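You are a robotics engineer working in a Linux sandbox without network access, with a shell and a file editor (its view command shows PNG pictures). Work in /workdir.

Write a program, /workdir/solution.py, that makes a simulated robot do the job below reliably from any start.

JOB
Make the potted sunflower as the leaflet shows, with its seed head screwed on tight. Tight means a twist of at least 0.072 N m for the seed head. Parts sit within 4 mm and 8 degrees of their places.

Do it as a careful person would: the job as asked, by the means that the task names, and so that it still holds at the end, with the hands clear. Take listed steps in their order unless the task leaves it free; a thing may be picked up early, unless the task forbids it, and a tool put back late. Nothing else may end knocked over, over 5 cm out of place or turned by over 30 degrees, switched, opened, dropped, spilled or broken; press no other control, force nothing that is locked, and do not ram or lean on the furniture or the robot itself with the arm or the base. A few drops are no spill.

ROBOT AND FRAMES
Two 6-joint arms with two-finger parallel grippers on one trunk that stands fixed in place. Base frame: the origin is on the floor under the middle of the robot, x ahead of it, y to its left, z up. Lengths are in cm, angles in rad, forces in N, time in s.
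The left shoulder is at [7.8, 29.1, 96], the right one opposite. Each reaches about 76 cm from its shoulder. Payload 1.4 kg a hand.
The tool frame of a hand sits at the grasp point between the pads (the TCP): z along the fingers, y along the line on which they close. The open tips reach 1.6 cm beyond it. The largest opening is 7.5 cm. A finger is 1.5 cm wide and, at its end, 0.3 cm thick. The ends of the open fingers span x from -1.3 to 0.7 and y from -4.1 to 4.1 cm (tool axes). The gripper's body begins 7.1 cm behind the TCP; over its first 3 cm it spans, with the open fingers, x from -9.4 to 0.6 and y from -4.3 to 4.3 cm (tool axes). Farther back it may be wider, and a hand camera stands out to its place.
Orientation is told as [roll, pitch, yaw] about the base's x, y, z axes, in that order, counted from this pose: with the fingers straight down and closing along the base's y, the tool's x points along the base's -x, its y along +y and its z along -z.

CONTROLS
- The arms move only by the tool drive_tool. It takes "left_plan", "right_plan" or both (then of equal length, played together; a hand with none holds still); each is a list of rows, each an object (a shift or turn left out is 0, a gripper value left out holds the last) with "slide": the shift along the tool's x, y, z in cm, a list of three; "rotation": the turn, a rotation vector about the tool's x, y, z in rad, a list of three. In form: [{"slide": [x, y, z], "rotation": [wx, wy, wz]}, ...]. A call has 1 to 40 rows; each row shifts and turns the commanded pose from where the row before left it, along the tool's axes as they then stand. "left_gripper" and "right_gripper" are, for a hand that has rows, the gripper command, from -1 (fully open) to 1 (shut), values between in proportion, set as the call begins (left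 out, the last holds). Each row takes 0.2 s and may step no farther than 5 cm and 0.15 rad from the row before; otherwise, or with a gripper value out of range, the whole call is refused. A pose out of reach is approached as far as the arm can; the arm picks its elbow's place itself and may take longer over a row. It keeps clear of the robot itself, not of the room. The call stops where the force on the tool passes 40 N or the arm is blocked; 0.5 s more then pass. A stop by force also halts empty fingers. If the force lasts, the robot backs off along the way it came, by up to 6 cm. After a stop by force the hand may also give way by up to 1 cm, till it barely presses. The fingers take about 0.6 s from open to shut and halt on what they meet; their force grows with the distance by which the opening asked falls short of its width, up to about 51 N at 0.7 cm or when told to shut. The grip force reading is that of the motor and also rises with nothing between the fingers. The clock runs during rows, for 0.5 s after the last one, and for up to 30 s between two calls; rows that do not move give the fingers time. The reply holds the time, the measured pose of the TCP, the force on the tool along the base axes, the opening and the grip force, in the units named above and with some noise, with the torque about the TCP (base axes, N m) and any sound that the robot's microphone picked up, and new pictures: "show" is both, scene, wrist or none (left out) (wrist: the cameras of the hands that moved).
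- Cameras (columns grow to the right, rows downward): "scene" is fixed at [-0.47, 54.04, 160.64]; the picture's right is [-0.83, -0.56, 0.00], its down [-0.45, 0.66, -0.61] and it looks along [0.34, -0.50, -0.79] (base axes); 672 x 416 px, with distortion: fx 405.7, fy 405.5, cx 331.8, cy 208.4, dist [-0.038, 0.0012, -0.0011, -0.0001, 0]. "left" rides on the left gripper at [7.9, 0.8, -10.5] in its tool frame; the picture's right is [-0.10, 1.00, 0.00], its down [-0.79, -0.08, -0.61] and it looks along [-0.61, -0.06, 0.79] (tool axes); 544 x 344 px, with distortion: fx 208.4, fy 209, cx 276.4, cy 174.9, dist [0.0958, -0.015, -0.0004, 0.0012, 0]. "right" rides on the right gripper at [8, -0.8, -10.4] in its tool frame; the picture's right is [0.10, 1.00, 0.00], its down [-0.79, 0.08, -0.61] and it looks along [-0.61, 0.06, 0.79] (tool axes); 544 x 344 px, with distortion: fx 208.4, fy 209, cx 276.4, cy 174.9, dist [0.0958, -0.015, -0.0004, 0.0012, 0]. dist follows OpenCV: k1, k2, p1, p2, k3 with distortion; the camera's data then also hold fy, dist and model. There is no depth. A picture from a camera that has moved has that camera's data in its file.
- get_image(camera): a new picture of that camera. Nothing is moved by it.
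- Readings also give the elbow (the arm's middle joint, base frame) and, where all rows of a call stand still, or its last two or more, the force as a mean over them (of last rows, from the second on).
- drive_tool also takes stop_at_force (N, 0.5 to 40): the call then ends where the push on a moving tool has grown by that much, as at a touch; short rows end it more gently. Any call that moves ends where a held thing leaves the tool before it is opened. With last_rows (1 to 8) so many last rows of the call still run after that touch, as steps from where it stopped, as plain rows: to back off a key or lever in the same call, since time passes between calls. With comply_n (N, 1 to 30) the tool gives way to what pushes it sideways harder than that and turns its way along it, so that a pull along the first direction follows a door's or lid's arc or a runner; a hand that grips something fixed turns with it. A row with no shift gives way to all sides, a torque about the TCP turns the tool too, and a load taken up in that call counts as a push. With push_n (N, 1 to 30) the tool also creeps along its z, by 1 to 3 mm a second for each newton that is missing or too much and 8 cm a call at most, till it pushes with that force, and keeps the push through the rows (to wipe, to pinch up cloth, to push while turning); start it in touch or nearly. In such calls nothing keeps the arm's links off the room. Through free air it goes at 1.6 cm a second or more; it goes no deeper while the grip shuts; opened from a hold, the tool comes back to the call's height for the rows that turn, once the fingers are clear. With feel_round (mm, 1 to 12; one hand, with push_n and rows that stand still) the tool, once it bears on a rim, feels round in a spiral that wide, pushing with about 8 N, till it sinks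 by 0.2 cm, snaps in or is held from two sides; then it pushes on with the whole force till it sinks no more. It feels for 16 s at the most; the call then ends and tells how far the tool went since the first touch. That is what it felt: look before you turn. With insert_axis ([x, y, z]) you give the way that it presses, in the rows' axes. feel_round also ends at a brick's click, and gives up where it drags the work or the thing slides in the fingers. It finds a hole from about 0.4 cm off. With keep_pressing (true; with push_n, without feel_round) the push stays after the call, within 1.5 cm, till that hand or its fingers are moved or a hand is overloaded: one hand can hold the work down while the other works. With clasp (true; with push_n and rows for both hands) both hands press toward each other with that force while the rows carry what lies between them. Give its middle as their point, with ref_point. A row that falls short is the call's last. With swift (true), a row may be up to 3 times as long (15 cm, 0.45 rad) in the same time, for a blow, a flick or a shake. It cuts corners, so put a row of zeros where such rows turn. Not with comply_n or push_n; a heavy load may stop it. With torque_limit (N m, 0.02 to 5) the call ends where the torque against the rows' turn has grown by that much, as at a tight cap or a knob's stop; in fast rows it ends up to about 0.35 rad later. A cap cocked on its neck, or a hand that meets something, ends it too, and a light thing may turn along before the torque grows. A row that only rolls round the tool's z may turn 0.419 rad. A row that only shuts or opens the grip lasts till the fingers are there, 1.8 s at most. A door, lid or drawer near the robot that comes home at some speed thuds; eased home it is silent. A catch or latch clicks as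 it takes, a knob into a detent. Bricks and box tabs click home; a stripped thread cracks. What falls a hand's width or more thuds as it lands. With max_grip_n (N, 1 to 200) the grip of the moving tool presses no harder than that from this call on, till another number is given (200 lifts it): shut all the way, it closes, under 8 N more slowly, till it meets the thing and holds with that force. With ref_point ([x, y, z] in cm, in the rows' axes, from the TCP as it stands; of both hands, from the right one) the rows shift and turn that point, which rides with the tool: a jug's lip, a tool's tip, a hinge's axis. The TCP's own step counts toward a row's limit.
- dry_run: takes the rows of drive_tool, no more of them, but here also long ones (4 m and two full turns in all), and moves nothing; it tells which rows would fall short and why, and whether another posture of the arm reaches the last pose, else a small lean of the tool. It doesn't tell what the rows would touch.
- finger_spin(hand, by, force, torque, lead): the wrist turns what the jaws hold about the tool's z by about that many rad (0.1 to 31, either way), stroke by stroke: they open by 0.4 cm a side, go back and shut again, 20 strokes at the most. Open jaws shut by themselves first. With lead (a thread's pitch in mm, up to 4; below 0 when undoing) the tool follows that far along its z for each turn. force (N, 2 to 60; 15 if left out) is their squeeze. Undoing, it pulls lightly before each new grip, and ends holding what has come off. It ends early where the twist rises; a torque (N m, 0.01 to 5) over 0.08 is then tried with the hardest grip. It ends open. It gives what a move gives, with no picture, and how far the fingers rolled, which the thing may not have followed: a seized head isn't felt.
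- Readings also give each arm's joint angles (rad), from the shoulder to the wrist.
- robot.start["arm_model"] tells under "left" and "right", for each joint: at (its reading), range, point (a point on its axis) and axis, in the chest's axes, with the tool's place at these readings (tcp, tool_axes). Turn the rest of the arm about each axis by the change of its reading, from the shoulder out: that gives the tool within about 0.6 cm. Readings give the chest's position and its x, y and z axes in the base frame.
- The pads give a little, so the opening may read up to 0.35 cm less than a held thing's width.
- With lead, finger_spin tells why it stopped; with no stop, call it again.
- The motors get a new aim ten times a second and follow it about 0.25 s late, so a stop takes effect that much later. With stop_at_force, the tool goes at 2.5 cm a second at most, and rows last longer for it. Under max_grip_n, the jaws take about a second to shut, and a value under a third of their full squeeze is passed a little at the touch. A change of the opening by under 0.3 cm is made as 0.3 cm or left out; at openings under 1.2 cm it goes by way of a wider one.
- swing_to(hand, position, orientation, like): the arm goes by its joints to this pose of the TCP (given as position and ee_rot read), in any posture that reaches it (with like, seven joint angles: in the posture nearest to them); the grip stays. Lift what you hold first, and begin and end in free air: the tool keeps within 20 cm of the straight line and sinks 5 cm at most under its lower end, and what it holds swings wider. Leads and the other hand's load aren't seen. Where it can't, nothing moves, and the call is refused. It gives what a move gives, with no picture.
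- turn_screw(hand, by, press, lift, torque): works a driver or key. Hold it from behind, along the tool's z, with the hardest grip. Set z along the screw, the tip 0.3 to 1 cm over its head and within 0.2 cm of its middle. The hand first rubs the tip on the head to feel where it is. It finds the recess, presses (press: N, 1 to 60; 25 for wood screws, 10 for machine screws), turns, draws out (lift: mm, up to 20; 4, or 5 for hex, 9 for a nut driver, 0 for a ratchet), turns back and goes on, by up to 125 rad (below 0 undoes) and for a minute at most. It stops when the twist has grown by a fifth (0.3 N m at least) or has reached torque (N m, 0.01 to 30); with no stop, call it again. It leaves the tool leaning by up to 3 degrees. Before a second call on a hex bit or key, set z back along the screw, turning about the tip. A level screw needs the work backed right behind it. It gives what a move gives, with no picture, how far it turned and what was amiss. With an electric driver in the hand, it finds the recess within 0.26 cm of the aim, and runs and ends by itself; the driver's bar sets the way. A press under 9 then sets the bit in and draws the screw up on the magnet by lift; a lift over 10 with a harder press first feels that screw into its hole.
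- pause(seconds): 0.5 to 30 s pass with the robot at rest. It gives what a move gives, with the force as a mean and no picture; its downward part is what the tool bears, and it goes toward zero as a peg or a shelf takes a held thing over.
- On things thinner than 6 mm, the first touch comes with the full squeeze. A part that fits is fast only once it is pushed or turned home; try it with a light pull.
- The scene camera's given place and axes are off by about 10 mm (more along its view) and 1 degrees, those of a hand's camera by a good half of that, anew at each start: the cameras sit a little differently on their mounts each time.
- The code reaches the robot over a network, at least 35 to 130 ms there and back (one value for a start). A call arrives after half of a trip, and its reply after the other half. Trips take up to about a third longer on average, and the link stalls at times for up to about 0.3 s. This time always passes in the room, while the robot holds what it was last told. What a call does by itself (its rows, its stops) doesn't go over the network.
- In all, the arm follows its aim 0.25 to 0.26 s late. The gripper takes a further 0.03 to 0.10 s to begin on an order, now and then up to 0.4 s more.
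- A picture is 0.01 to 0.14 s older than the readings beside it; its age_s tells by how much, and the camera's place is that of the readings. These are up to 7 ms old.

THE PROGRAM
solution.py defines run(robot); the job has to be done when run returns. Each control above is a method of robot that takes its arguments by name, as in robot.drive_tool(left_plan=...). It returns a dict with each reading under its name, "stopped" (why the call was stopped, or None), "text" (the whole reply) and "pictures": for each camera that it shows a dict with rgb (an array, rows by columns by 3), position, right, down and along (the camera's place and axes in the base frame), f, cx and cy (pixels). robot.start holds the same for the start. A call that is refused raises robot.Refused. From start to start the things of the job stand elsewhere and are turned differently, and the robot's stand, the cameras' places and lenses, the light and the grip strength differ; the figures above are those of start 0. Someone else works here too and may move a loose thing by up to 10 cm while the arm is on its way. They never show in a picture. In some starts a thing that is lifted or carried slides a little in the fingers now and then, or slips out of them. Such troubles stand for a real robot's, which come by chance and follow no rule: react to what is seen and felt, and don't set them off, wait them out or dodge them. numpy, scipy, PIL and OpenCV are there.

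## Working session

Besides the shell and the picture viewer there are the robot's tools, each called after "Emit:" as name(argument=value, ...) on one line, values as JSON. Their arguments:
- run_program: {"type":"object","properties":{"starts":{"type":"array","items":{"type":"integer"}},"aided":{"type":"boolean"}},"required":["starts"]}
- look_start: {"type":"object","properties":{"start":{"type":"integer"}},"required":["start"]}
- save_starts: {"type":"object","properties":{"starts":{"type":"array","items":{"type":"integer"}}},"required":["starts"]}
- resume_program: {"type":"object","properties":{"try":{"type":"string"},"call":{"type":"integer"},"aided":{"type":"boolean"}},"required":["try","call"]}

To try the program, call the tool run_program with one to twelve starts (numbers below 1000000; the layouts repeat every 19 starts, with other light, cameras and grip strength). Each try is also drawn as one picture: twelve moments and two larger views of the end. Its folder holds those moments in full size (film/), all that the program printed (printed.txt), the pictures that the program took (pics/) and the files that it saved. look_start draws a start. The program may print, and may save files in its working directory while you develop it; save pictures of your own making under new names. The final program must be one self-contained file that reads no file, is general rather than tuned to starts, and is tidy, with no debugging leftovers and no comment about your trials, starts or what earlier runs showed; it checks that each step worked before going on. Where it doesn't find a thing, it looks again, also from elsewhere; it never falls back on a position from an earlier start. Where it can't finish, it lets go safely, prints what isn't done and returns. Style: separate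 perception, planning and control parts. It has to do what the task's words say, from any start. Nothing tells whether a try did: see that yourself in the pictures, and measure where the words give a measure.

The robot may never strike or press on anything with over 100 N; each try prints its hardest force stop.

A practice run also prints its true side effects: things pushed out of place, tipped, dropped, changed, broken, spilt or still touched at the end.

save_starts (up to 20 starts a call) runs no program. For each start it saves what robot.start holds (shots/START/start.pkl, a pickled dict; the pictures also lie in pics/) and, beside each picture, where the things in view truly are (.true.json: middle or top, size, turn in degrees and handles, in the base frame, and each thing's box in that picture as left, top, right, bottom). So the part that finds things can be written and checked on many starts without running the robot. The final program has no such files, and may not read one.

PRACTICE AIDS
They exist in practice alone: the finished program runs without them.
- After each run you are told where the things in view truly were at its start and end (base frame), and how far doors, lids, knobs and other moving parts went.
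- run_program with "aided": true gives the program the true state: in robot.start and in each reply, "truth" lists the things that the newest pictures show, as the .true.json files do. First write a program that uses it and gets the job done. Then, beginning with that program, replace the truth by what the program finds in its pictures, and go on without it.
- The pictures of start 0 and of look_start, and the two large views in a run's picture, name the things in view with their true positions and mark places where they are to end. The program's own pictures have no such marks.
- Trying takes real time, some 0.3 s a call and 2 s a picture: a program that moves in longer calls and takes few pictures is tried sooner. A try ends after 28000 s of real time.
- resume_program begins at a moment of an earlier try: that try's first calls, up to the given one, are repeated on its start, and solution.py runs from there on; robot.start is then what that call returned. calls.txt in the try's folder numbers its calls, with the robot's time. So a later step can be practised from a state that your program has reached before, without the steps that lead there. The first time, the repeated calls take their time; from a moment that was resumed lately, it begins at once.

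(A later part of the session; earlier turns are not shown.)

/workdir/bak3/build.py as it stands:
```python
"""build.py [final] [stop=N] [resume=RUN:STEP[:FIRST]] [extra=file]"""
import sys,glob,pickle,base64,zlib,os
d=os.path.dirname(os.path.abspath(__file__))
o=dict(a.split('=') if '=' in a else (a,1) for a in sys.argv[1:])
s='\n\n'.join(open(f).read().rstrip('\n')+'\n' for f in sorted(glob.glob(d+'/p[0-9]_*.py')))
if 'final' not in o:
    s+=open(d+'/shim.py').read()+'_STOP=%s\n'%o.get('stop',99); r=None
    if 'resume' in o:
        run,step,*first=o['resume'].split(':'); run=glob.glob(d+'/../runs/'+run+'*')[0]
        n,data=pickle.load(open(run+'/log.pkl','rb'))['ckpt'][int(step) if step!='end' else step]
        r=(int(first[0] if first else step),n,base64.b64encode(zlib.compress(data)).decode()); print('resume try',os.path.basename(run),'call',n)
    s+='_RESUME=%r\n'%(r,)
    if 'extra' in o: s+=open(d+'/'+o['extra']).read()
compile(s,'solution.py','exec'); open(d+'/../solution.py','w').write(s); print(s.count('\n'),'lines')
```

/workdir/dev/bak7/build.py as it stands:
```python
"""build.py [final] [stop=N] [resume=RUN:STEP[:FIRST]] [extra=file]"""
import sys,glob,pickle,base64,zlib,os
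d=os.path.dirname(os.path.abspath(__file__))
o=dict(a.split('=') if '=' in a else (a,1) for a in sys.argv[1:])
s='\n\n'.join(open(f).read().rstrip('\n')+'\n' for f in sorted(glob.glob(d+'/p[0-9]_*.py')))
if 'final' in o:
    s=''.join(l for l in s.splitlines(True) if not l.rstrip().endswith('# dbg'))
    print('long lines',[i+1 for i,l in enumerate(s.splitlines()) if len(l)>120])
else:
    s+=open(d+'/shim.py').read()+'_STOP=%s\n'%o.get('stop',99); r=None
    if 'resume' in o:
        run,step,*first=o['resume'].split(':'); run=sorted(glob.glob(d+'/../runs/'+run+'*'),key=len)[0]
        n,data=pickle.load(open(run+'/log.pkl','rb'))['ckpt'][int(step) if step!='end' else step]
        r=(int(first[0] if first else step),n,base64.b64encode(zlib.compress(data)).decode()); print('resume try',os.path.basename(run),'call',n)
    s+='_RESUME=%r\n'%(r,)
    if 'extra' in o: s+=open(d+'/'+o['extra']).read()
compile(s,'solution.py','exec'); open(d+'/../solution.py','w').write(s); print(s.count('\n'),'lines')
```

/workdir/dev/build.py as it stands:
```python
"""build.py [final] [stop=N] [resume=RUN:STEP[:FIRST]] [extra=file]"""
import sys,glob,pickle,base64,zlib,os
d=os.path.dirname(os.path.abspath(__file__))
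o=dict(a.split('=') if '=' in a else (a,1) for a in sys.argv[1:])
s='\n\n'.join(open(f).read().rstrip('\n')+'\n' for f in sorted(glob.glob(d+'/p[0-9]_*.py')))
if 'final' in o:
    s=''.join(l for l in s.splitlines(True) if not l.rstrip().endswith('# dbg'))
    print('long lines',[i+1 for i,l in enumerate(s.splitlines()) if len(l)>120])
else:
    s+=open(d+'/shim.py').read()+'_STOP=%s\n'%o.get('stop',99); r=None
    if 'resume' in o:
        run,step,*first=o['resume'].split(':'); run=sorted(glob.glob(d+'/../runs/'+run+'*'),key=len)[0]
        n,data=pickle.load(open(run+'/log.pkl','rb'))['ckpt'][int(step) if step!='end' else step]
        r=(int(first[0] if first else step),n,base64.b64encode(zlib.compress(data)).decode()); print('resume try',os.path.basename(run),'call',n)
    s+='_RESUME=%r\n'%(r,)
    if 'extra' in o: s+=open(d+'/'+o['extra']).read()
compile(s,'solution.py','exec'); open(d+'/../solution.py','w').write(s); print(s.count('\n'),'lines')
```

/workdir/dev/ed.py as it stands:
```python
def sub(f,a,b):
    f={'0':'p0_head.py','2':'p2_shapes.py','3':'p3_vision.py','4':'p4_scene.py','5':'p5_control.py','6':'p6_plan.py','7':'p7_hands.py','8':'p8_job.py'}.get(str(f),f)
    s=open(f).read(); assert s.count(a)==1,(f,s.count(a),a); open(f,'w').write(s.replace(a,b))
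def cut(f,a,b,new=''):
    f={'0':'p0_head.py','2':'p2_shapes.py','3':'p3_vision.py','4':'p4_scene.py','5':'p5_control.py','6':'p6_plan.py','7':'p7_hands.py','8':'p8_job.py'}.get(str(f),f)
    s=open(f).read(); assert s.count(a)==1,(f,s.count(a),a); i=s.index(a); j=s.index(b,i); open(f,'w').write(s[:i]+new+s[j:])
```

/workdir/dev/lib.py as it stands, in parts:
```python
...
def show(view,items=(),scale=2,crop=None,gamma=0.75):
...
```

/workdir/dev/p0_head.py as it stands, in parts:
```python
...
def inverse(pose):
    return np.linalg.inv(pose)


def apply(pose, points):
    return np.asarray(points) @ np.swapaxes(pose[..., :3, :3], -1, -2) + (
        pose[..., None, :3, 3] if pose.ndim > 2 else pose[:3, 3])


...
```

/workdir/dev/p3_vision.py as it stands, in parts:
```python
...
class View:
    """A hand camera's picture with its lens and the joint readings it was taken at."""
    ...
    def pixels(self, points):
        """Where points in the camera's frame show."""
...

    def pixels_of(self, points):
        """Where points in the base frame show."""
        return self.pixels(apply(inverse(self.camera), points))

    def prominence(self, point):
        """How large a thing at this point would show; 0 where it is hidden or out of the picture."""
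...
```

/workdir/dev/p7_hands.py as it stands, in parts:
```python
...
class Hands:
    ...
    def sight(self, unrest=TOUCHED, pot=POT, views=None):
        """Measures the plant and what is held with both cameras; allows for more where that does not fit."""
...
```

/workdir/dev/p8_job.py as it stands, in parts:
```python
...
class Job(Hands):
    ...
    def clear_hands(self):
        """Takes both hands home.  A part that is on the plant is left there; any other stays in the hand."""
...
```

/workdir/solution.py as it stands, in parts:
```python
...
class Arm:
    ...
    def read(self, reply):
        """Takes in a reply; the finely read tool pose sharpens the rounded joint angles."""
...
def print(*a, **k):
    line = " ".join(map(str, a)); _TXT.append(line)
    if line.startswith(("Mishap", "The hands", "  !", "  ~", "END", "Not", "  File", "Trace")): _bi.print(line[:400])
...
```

```bash
cd /workdir/dev; cat p8_job.py
```

```text
# ==================================================================================== job

# places to look from: reach, azimuth, height, pitch, swivel
AT_WALL = ((32, 0.0, 104, 0.95, 0.45), (32, 0.0, 104, 0.95, -0.2))
SURVEY = ((24, 0.0, 100, 0.0, 0.0), (27, 0.65, 100, 0.15, 0.0), (34, 0.55, 100, 0.55, -0.55),
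          (28, -0.25, 99, 0.4, 0.65))
ELSEWHERE = ((32, -0.5, 100, 0.35, 0.0), (42, 0.0, 100, 0.6, 0.0), (46, 0.3, 102, 0.8, 0.5),
             (22, 0.9, 98, -0.1, 0.3), (40, 1.0, 98, 0.3, 0.0))
PINCH_DEPTH = 2.8       # how far each fingertip is sent into the pot's side; the arms' give turns it into force
HANDY = 3.3             # the merit under which a part may better be moved aside first
TURNING_SQUEEZE = 7.0   # N
SCREWED_DOWN = 0.27     # how far over its seat the seed head may seem to be when it comes tight
TIGHT = 0.12            # N m; the twist to be felt, with a margin over the 0.072 asked for


class Job(Hands):
    """The steps of the leaflet, each with its checks."""

    def tour(self, places, opening):
        """Takes a picture with both hands from each of these places."""
        views = []
        if any(abs(arm.opening - opening) > 0.2 for arm in self.body.arms):
            self.body.set_opening({arm: opening for arm in self.body.arms})
        for place in places:
            self.body.travel({arm: [arm.joints_for(station(arm, *place))] for arm in self.body.arms})
            views += self.look_both().values()
        return views

    def calibrate(self, places):
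        """Calibrates both arms by their fingers, the boards and the pot.

        Gives the pictures from these places, or None if those things were not clearly seen.
        """
        arms, scene = self.body.arms, self.scene
        close_views = self.tour(AT_WALL, FULL_OPENING) + self.tour(AT_WALL[-1:], 0.0)
        views = self.tour(places, 0.0)
        if not all([calibrate_fingers(arm, [view for view in close_views + views if view.arm is arm]) for arm in arms]):
            return None
        calibrate_arms(arms, views)
        boards, pot = calibrate_arms(arms, views), search(POT, views, scene.may_hold)
        if boards is None or pot is None:
            return None
        scene.boards, scene.seen[POT] = list(boards), pot
        return views

    def survey(self):
        """Looks over the bench and finds all things."""
        body, scene = self.body, self.scene
        for arm in body.arms:
            if arm.pose[2, 3] < 98:
                body.slide(arm, hand_frame([*arm.pose[:2, 3], 100], 0.0, 0.35), 2.0)
        views = self.calibrate(SURVEY) or self.calibrate(ELSEWHERE[:2] + SURVEY) or self.calibrate(SURVEY[::-1])
        if not views:
            raise Trouble("the fingers, the boards and the pot were not all clearly seen")
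        scene.keep_off_leaflet()
        places = list(ELSEWHERE)
        for kind in [kind for kind in SEATS if not self.seek(kind, views)]:
            self.find(kind, views, places)
        if STEM in scene.seen and stands(STEM, scene.seen[STEM].pose):
            scene.fixtures.append((scene.seen[STEM].pose, (1.1, 1.1), 0.0, 2.7))

    def seek(self, kind, views):
        """Searches the pictures for a loose thing and notes where it is; tells whether it was found."""
        scene = self.scene
        if kind is not POT:
            for view in views:
                view.hide(inverse(view.camera) @ scene.seen[POT].pose, POT.pieces)
        sighting = search(kind, views, scene.may_hold)
        if sighting and kind is POT:
            scene.move_plant(sighting.point - scene.seen[POT].point)
        elif sighting:
            scene.seen[kind] = sighting
            scene.settle(kind)
        return sighting is not None

    def find(self, kind, views, places):
        """Looks for a loose thing over the whole bench, from more and more places; tells whether it was found."""
        while len(views) < 3 or not self.seek(kind, views):
            if not places:
                return False
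            place = places.pop(0)
            for arm in self.body.arms:
                q, room, _ = self.planner.rate(arm, station(arm, *place)[None])
                if room[0] > 2 and arm not in self.scene.held:
                    self.go(arm, q[0])
                    views.append(self.body.look(arm))
        return True

    def clear_hands(self):
        """Takes both hands home.  A part that is on the plant is left there; any other stays in the hand."""
        scene = self.scene
        for arm in sorted(self.body.arms, key=lambda arm: self.planner.clearance(arm, arm.q[None])[0]):
            slipped = arm.held_width is None and scene.held.pop(arm, None)  # it may still be caught in the fingers
            cramped = self.planner.clearance(arm, arm.q[None])[0] < 1.5
            if arm in scene.held and not scene.on_plant(scene.held[arm][0], scene.carried(arm)):
                self.shift(arm, 2.0 * cramped * UP)
            elif arm in scene.held or cramped or slipped:
                self.let_go(arm)
            self.rest(arm)

    def face_plant(self, kind):
        """Brings both cameras to see the plant where this part belongs."""
        point = self.scene.seen[POT].point + (STEM_SEAT + (8 if kind is STEM else (SEATS[kind] + STEM_LENGTH) / 2)) * UP
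        for arm in self.body.arms:
            self.watch(self.body.other(arm), point, 0.25)

    def take_stock(self, kind):
        """After a mishap: finds the pot, the plant and this part anew."""
        scene, arms = self.scene, self.body.arms
        self.clear_hands()
        views, places = [], list(SURVEY + ELSEWHERE)
        if not self.find(POT, views, places):
            raise Trouble("the pot is nowhere to be seen")
        before = None if kind in scene.built else scene.seen.pop(kind, None)
        known = kind in scene.built or scene.held or self.find(kind, views, [])
        self.rest(*arms)
        if scene.built or not known:
            self.face_plant(kind)
            close_views = self.sight()
            known = known or self.see_on_plant(kind, close_views)
            self.rest(*arms)
        if not (known or self.find(kind, views, places)):
            raise Trouble(f"the {kind.name} is nowhere to be seen")
        now = scene.seen.get(kind)
        if before and now and length(now.point - before.point) < 1 and angle_between(now.axis, before.axis) < 0.2:
            now.pose = frame(turn_onto(now.axis, before.axis) @ now.pose[:3, :3], now.point)
        self.rest(*arms)

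    def measure_pot(self):
        """Measures the pot and the yaw of its square hole from close by."""
        views = []
        for arm in self.body.arms:
            if arm not in self.scene.held:
                self.go(arm, self.planner.overlook(arm, self.scene.seen[POT].point + SOIL_HEIGHT * UP, 19))
                views.append(self.body.look(arm))
                self.rest(arm)
        pot = measure(POT, views, self.scene.seen[POT].pose, doubt(2, 0.3, 0.005, 0.005), (30, 20, 12, 8, 5, 3))
        if pot.support < SURE:
            raise Trouble("the pot is not where it should be")
        tries = [measure(POT_HOLE, views, upright(pot.point, yaw), doubt(0.3, 0.3, 0.005, 0.2), (4, 3, 2, 2))
                 for yaw in np.arange(4) * np.pi / 8]
        best = max(tries, key=lambda sighting: sighting.support)
        self.scene.seen[POT] = Sighting(upright([*best.point[:2], TABLE], yaw_of(best.pose)), best.covariance)

    def pull_pot(self, pull, pinches):
        """Draws the pot along between the fingertips of both hands."""
        body, scene = self.body, self.scene

        def poses(shift, out):
            return {arm: shifted(pinch, scene.seen[POT].point + shift + [0, arm.side * out, 0])
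                    for arm, pinch in pinches.items()}

        def slide(starts, goals, free):
            body.drive({arm: arm.joints_for(between(starts[arm], goals[arm], 0.6)) for arm in goals}, free)

        for arm, ready in poses(0, 2.2).items():
            self.go_to(arm, ready)
        self.sight()
        drawn = pull + 0.6 * unit(pull)
        slide({arm: arm.pose for arm in pinches}, poses(0, -PINCH_DEPTH), False)
        slide(poses(0, -PINCH_DEPTH), poses(drawn, -PINCH_DEPTH), False)
        print("pinch", [(arm.force, arm.pose[:3, 3]) for arm in pinches])  # dbg
        slide({arm: arm.pose for arm in pinches}, poses(drawn + UP, 3.0), True)
        scene.move_plant(pull)
        print("pull to", scene.seen[POT].point)  # dbg
        self.rest(*body.arms)

    def fetch_pot(self, kind):
        """Brings the pot, if need be, to where both arms reach over the top of the stem."""
        scene, planner = self.scene, self.planner
        if not (scene.held or scene.built and planner.reach_to(scene.seen[POT].point) < 51):
            pull, pinches = planner.pull()
            if length(pull) > 1.5:
                self.pull_pot(pull, pinches)
                if scene.built:
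                    self.take_stock(kind)
        if not scene.built:
            self.measure_pot()

    def take(self, kind):
        """Picks up a part so that it can be carried to its seat, after laying it elsewhere if that takes it."""
        planner, scene = self.planner, self.scene
        merit, arm, grip = planner.way_to_seat(kind, scene.seen[kind].pose)
        if merit < HANDY and not scene.on_plant(kind, scene.seen[kind].pose):
            other_merit, mover, first_grip, pose = planner.way_aside(kind)
            if other_merit + 1.5 > merit:
                print("aside", kind.name, mover.name, merit, other_merit, pose[:3, 3], pose[:3, 2])  # dbg
                self.grasp(mover, kind, first_grip)
                self.lift_off(mover)
                self.set_down(mover, pose @ inverse(scene.held[mover][1]))
                scene.settle(kind)
                merit, arm, grip = planner.way_to_seat(kind, scene.seen[kind].pose)
        if arm is None:
            raise Trouble(f"neither hand can take the {kind.name} to its seat")
        print("take", kind.name, arm.name, round(merit, 1), round(np.arccos(-grip[2, 2]), 2))  # dbg
        self.grasp(arm, kind, grip)
        if not scene.on_plant(kind, scene.carried(arm)):
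            self.lift_off(arm)
        return arm

    def present(self, arm, kind):
        """Holds a part over the plant, and brings the other hand's camera to watch."""
        planner, scene = self.planner, self.scene
        grip, yaw, points = inverse(scene.held[arm][1]), yaw_of(scene.carried(arm)), planner.seat_track(kind)
        if not scene.on_plant(kind, scene.carried(arm)):
            yaw, merit = planner.carrying(arm, kind, grip)
            if not np.isfinite(merit):
                self.put_away(arm)
                raise Trouble(f"the {kind.name} could not be carried to its seat as it was held")
            self.go_to(arm, upright(points[0], yaw) @ grip)
        track = [upright(point, yaw) @ grip for point in points]
        if kind is SEED_HEAD:
            track += [upright(points[1], yaw) @ grip for yaw in planner.sweep(arm, grip, points[1])[::3]]
        self.watch(arm, points[0] - (1 if kind is STEM else 2) * UP, 0.5 if kind is STEM else 0.1, track)

    def plant_stem(self, arm):
        """Sets the stem's square foot into the pot's hole, and works it down to the bottom."""
        lead_in = entry_height(STEM) - 0.3
        if self.height_of(arm, STEM) > lead_in - 0.4:
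            self.enter(arm, STEM, lead_in, 0.09)
        twists, before = [0.0, 0.09, -0.18, 0.27, -0.36, 0.47, -0.58, 0.29], np.inf
        while twists:
            height = self.height_of(arm, STEM)
            if height < 0.45:
                return
            twist = twists.pop(0) if height > before - 0.3 else 0.0
            self.place(arm, STEM, max(height - 1.3, -0.3), twist)
            self.sight()
            before = height
            print("stem", twist, apply(inverse(self.scene.mate(STEM)), self.scene.carried(arm)[:3, 3]), self.scene.carried(arm)[:2, 2], arm.force)  # dbg

    def thread_on(self, arm, kind):
        """Passes a part's bore over the stem's tip, and for the leaves over its shoulder, down toward the seat."""
        steps = {STEM_LENGTH: 0.15, STEM_SHOULDER: 0.055} if kind is LEAVES else {STEM_LENGTH: 0.05}
        for step, within in steps.items():
            if step < STEM_LENGTH and self.height_of(arm, kind) > step + 1:
                self.place(arm, kind, step + 0.7)
            if self.height_of(arm, kind) > step - 0.25:
                self.enter(arm, kind, step, within)
        if kind is SEED_HEAD:
            self.start_thread(arm)
        else:
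            self.place(arm, kind, SEATS[kind] + (1.6 if kind is LEAVES else 0.2))

    def start_thread(self, arm):
        """Turns the seed head onto its thread as far as the hand goes."""
        head, stem = self.scene.carried(arm), self.scene.seen[STEM]
        centre = np.r_[(stem.point + head[:3, 3])[:2] / 2, head[2, 3] - 0.1]
        grip = inverse(upright(head[:3, 3], yaw_of(head))) @ arm.pose
        yaws = self.planner.sweep(arm, grip, centre)
        if len(yaws):
            start = yaws.mean() + wrap(yaw_of(head) - yaws.mean())
            self.swing(arm, grip, centre, start, min(yaws[-1], start))

    def seated(self, kind):
        """Whether a part was last seen down on its seat; for the seed head, on its thread."""
        room = {SEED_HEAD: THREAD_START - SEATS[SEED_HEAD] + 0.25, LEAVES: 0.7}.get(kind, 0.35)
        seen = self.scene.seen[kind]
        if np.isfinite(self.scene.over_seat(kind, seen.pose)): print("check", kind.name, round(self.scene.over_seat(kind, seen.pose), 2), round(seen.tilt, 3))  # dbg
        return self.scene.over_seat(kind, seen.pose) < room and seen.tilt < 0.14

    def add(self, kind):
        """Puts one part in its place."""
        scene = self.scene
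        if not (kind in scene.seen or scene.held):
            raise Trouble(f"the {kind.name} was not seen")
        if scene.held or not self.seated(kind):
            if scene.held or not scene.on_plant(kind, scene.seen[kind].pose):
                self.fetch_pot(kind)
            arm = next(iter(scene.held)) if scene.held else self.take(kind)
            self.present(arm, kind)
            self.plant_stem(arm) if kind is STEM else self.thread_on(arm, kind)
            yaw = yaw_of(inverse(scene.mate(kind)) @ scene.carried(arm))
            self.let_go(arm)
            if not (self.see_on_plant(kind, self.look_both(), yaw) and self.seated(kind)):
                raise Trouble(f"the {kind.name} is not seen on its seat")
            self.rest(arm, self.body.other(arm))
        scene.built.append(kind)

    def tighten(self, kind):
        """Screws the seed head down, stroke by stroke, till the twist is felt."""
        body, scene, planner = self.body, self.scene, self.planner
        self.fetch_pot(kind)
        centre = scene.seen[kind].point
        grips = [shifted(grip_frame(kind, 0.0, pitch), -0.3 * UP) for pitch in (0.5, 0.6)]
        yaws, arm, grip = max(((planner.sweep(arm, grip, centre), arm, grip) for grip in grips for arm in body.arms),
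                              key=lambda way: len(way[0]) - 0.01 * length(way[1].base - centre))
        if len(yaws) < 5:
            raise Trouble("neither hand has room to turn the seed head")
        body.set_opening({arm: 5.5})
        self.go_to(arm, upright(centre + 3 * UP, yaws.mean()) @ grip)
        self.watch(arm, centre, 0.1, [upright(centre, yaw) @ grip for yaw in yaws[::3]])
        self.sight()
        body.slide(arm, upright(scene.seen[kind].point + UP, yaws.mean()) @ grip, 0.5)
        self.swing(arm, grip, scene.seen[kind].point + 0.6 * UP, yaws.mean(), yaws[0], free=True)
        marks, free_twists = np.linspace(yaws[0], yaws[-1], 5), []
        for stroke in range(int(40 / (yaws[0] - yaws[-1]))):
            for attempt in range(4):
                self.sight()
                centre = scene.seen[kind].point
                goal = upright(centre, yaws[0]) @ grip
                miss = goal[:3, 3] - arm.pose[:3, 3]
                if length(miss[:2]) < 0.4 and abs(miss[2]) < 0.25:
                    break
                body.slide(arm, goal, 0.5)
            body.set_opening({arm: 0.0}, TURNING_SQUEEZE)
            down = scene.over_seat(kind, scene.seen[kind].pose) < SCREWED_DOWN
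            row = []  # dbg
            for start, end in zip(marks, marks[1:]):
                self.swing(arm, grip, centre - 0.15 * UP, start, end)
                friction = np.clip(np.median(free_twists), 0, 0.2) if len(free_twists) > 3 else 0.05
                row.append(arm.moment[2])  # dbg
                if down and arm.moment[2] - friction > 0.75 * TIGHT and body.feel(arm, 5)[1, 2] - friction > TIGHT:
                    print("tight", stroke, np.array(row), friction, scene.over_seat(kind, scene.seen[kind].pose))  # dbg
                    self.let_go(arm)
                    self.sight()
                    self.rest(arm, body.other(arm))
                    return
                free_twists.append(arm.moment[2])
            print("stroke", stroke, attempt, miss, np.array(row), arm.opening, round(scene.over_seat(kind, scene.seen[kind].pose), 2))  # dbg
            body.ease(arm)
            body.set_opening({arm: 5.5})
            self.swing(arm, grip, centre, yaws[-1], yaws[0], free=True)
        raise Trouble("the seed head did not come tight")

    def inspect(self):
        """Checks, by the last look at the finished plant, that every part sits in its place."""
        for kind in SEATS:
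            if not self.seated(kind):
                raise Trouble(f"the {kind.name} does not seem to sit in its place")

    def persist(self, step, kind):
        """Does a step with a part; after a mishap it takes stock and tries again, at times with a new grip."""
        for attempt in range(8):
            try:
                if attempt:
                    self.take_stock(kind)
                if attempt in (3, 6) and self.scene.held:
                    self.put_away(*self.scene.held)
                return step(kind)
            except MISHAPS as trouble:
                print(f"Mishap: {trouble}.")
        raise Trouble(f"it kept going wrong with the {kind.name}")

    def stand_down(self):
        """Lays down what is held and takes the hands clear."""
        for attempt in range(3):
            try:
                self.clear_hands()
                for arm in list(self.scene.held):
                    self.put_away(arm)
                return
            except MISHAPS as trouble:
                print(f"The hands are not clear yet: {trouble}.")

    def steps(self):
        steps = {"finding the things": self.survey}
        steps.update({f"fitting the {kind.name}": partial(self.persist, self.add, kind) for kind in SEATS})
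        steps["screwing the seed head tight"] = partial(self.persist, self.tighten, SEED_HEAD)
        steps["the last check"] = self.inspect
        return steps


def run(robot):
    job = Job(robot)
    steps = job.steps()
    for count, step in enumerate(steps.values()):
        try:
            step()
        except MISHAPS as trouble:
            job.stand_down()
            print(f"Stopped: {trouble}. Not done: {', '.join(list(steps)[count:])}.")
            return
    print("The sunflower is built and its seed head is tight.")
```

```bash
cd /workdir/dev; python3 build.py final; cd ..; python3 -m pyflakes solution.py 2>&1 | head; grep -n "print(" solution.py; grep -n "open(\|dbg\|truth\|import " solution.py; python3 - <<'E'
import ast,re
src=open('/workdir/solution.py').read()
t=ast.parse(src)
# unused locals and unused top-level names/methods
for f in ast.walk(t):
    if isinstance(f,ast.FunctionDef):
        st={n.id for n in ast.walk(f) if isinstance(n,ast.Name) and isinstance(n.ctx,ast.Store)}
        ld={n.id for n in ast.walk(f) if isinstance(n,ast.Name) and isinstance(n.ctx,ast.Load)}
        ar={a.arg for a in f.args.args}-{'self'}
        u=(st|ar)-ld-{'_'}
        if u: print(f.name,u)
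names=[n.name for n in ast.walk(t) if isinstance(n,(ast.FunctionDef,ast.ClassDef))]+[x.id for n in t.body if isinstance(n,ast.Assign) for tt in n.targets for x in ast.walk(tt) if isinstance(x,ast.Name)]
for n in names:
    if len(re.findall(r'\b'+n+r'\b',src))<2: print('unused',n)
attrs={n.attr for n in ast.walk(t) if isinstance(n,ast.Attribute) and isinstance(n.ctx,ast.Store)}
ld={n.attr for n in ast.walk(t) if isinstance(n,ast.Attribute) and isinstance(n.ctx,ast.Load)}
print(attrs-ld)
E
```

```text
long lines []
2108 lines
python3.13: No module named pyflakes
2076:                print(f"Mishap: {trouble}.")
2088:                print(f"The hands are not clear yet: {trouble}.")
2106:            print(f"Stopped: {trouble}. Not done: {', '.join(list(steps)[count:])}.")
2108:    print("The sunflower is built and its seed head is tight.")
7:from dataclasses import dataclass
8:from functools import partial
9:from itertools import product
11:import cv2
12:import numpy as np
13:from scipy.linalg import block_diag
14:from scipy.spatial.distance import cdist
15:from scipy.spatial.transform import Rotation
tighten {'attempt', 'stroke'}
stand_down {'attempt'}
unused pixels_of
set()
```

```bash
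cd /workdir; cat dev/sm.sh; cat dev/shim.py; ls runs | tail -15; df -h /workdir | tail -1; du -sh runs
```

```text
#!/bin/bash
# summary of a run's out.txt
for d in /workdir/runs/$1*; do echo "== $(basename $d)"; grep -v "^line\|^search\|^fingers\|^foot\|^stroke\|^  pick\|^  corner\|^pinch\|^pull\|^check\|^dip\|^take\|^step\|^stem\|^  File\|^    \|^Traceback\|^$\|^<run" $d/out.txt | cut -c1-130; echo "dips $(grep -c '^dip' $d/out.txt) lines $(grep -c '^line' $d/out.txt) $(grep '^step' $d/out.txt | awk '{printf "%s ", $5}')"; done


# ---------------------------------------------------------------- development shim (not in the final file)
import pickle as _pk, traceback as _tb, base64 as _b64, zlib as _zl, time as _time
np.set_printoptions(precision=2, suppress=True, linewidth=170)
import builtins as _bi
_TXT = []
def print(*a, **k):
    line = " ".join(map(str, a)); _TXT.append(line)
    if line.startswith(("Mishap", "The hands", "  !", "  ~", "END", "Not", "  File", "Trace")): _bi.print(line[:400])
_LOG = {"views": [], "fits": [], "calls": [], "ckpt": {}}
_NAMES = {'plaster-filled flower pot': POT, 'sunflower stem': STEM, 'leaf pair': LEAVES, 'calyx': CALYX,
          'large petal ring': LARGE_RING, 'small petal ring': SMALL_RING, 'seed head': SEED_HEAD}
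_KINDS = {k: v for k, v in globals().items() if isinstance(v, Kind)}
_KNAME = {v: k for k, v in _KINDS.items()}
class _Proxy:
    def __init__(s, robot, n=0): s._r = robot; s.start = robot.start; s.Refused = robot.Refused; s.n = n; s.truth = {}; s.last = robot.start
    def __getattr__(s, name):
        f = getattr(s._r, name)
        def g(*a, **k):
            r = f(*a, **k); s.n += 1; s.last = r
            tr = r.get("truth")
            if tr:
                for t in (tr["things"] if isinstance(tr, dict) else tr): s.truth[t["name"]] = dict(t, call=s.n)
            _LOG["calls"].append(dict(n=s.n, name=name, args={x: y for x, y in k.items() if "plan" not in x}, rows=max([len(y) for x, y in k.items() if "plan" in x] + [0]),
                
                reply={x: y for x, y in r.items() if x not in ("pictures", "arm_model")}))
            if r.get("stopped") or "out of reach" in r["text"]: print("  !", s.n, r.get("stopped"), [l[:150] for l in r["text"].split("\n") if "reach" in l])
            for l in r["text"].split("\n"):
                if "sound" in l.lower() or "heard" in l.lower(): print("  ~", s.n, l[:150])
            return r
        return g
_JOB = [None]
def _cal(a): return dict(offsets=a.offsets.copy(), mount=a.mount.copy(), grip=a.grip.copy(), q=a.q.copy(), opening=a.opening, way=a.way.copy(), drift=a.drift.copy(), stand=a.stand.copy())
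_look = Body.look
def _look2(self, arm):
    v = _look(self, arm); v.n = self.robot.n
    p = self.robot.last["pictures"][arm.name]
    _LOG["views"].append(dict(n=v.n, arm=arm.name, pic={k: x for k, x in p.items() if k != "rgb"}, arms={a.name: _cal(a) for a in self.arms},
                              truth={k: dict(t) for k, t in self.robot.truth.items()},
                              held={a.name: (_KNAME[h[0]], h[1]) for a, h in _JOB[0].scene.held.items()}))
    return v
Body.look = _look2
_mt = measure_together
def measure_together(things, cameras, reaches, riders=()):
    r = _mt(things, cameras, reaches, riders)
    d = lambda T: {_KNAME.get(x, x.name): (y.pose.copy(), y.covariance.copy(), y.support if len(y.outlines) else 0) for x, y in T.items()}
    nm = lambda x: _KNAME[x] if isinstance(x, Kind) else x.n
    _LOG["fits"].append(dict(things=d(things), views=[v.n for v in cameras], slack=list(cameras.values()), reaches=reaches, riders=[(nm(a), nm(b)) for a, b in riders],
                             found=d(r[0]), cameras=[v.camera for v in cameras], cams=list(r[1].values()), per={_KNAME[x]: [(round(float(o.sum())), len(o)) for o in y.outlines] for x, y in r[0].items()}, at=_JOB[0].body.robot.n))
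    return r
class _P(_pk.Pickler):
    def persistent_id(s, o):
        if isinstance(o, Kind): return _KNAME[o]
        if isinstance(o, _Proxy): return "robot"
        if isinstance(o, type) and o.__name__ in globals() and globals()[o.__name__] is o and o.__module__ == Kind.__module__: return "cls:" + o.__name__
def _dump(job):
    import io; f = io.BytesIO(); _P(f, 2).dump(job); return f.getvalue()
def _load(data, robot):
    import io
    class U(_pk.Unpickler):
        def persistent_load(s, i): return robot if i == "robot" else globals()[i[4:] if i.startswith("cls:") else i]
    return U(io.BytesIO(data)).load()
def run(robot):
    if _RESUME:
        first, n, data = _RESUME; robot = _Proxy(robot, n); job = _load(_zl.decompress(_b64.b64decode(data)), robot)
    else:
        first = 0; robot = _Proxy(robot); job = Job(robot)
        _LOG["start"] = {k: ({c: {x: y for x, y in p.items() if x != "rgb"} for c, p in v.items()} if k == "pictures" else v) for k, v in robot.start.items()}
    _JOB[0] = job
    try:
        for i, step in enumerate(job.steps().values()):
            if i < first: continue
            _LOG["ckpt"][i] = (robot.n, _dump(job))
            if i >= _STOP: break
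            t = _time.process_time(); step()
            print("step", i, "done: call", robot.n, "clock", [c["reply"]["clock"] for c in _LOG["calls"] if "clock" in c["reply"]][-1:], "cpu %.0f" % (_time.process_time() - t))
        _extra(job)
    except Exception:
        _TXT.append(_tb.format_exc()); print("END", _tb.format_exc().splitlines()[-1], [l.strip()[-30:] for l in _tb.format_exc().splitlines() if "File" in l][-3:])
        try: job.stand_down()
        except Exception: _TXT.append(_tb.format_exc()); print("END stand_down failed")
    _LOG["ckpt"]["end"] = (robot.n, _dump(job))
    open("out.txt", "w").write("\n".join(_TXT) + "\n"); print("END", [l for l in _TXT if l.startswith("step")][-1:], [l for l in _TXT if l.startswith("tight")])
    _pk.dump(_LOG, open("log.pkl", "wb"))
def _extra(job): pass
041_start51
041_start52
041_start8
042_start108
042_start109
042_start110
042_start111
042_start112
042_start113
042_start114
042_start115
042_start116
042_start117
042_start118
042_start120
/dev/vda        252G  6.1G   76G   8% /
4.6G	runs
```

```bash
cd /workdir/dev; grep -n "pixels_of" *.py /tmp/*.py | head; python3 - <<'E'
import sys
sys.path.insert(0,'/workdir/dev')
from ed import *
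sub(3,'''    def pixels_of(self, points):
        """Where points in the base frame show."""
        return self.pixels(apply(inverse(self.camera), points))

''','')
sub(8,"for stroke in range(int(40","for _ in range(int(40")
sub(8,'''            for attempt in range(4):
                self.sight()''','''            for _ in range(4):
                self.sight()''')
sub(8,'print("tight", stroke, np','print("tight", np')
sub(8,'print("stroke", stroke, attempt, miss','print("stroke", miss')
sub(8,'''        for attempt in range(3):
            try:
                self.clear_hands()''','''        for _ in range(3):
            try:
                self.clear_hands()''')
E
cat >> shim.py <<'E'
View.pixels_of = lambda self, points: self.pixels(apply(inverse(self.camera), points))
E
python3 build.py final; python3 -c "import sys; sys.path.insert(0,'/workdir'); import solution"; rm -rf /workdir/__pycache__
```

```text
p3_vision.py:61:    def pixels_of(self, points):
shp.py:15:        w=View(v['pic'],Fake(frame(R.T if TRANS else R,v['ct']))); w.i=v['i']; p=w.pixels_of(O)
/tmp/c.py:7:    v=getview(L,e['n']); P=v.other.pose@e['held']['right'][1]; c=v.pixels_of(apply(P,15*UP))
/tmp/r5.py:10:    s=measure(STEM,[v],P,doubt(1,0.5,0.2,0.1),(12,8,5,3,2)); c=v.pixels_of(apply(P,7*UP)); print(v.n,round(s.support,2),len(s.outlines[0]))
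long lines []
2104 lines
```

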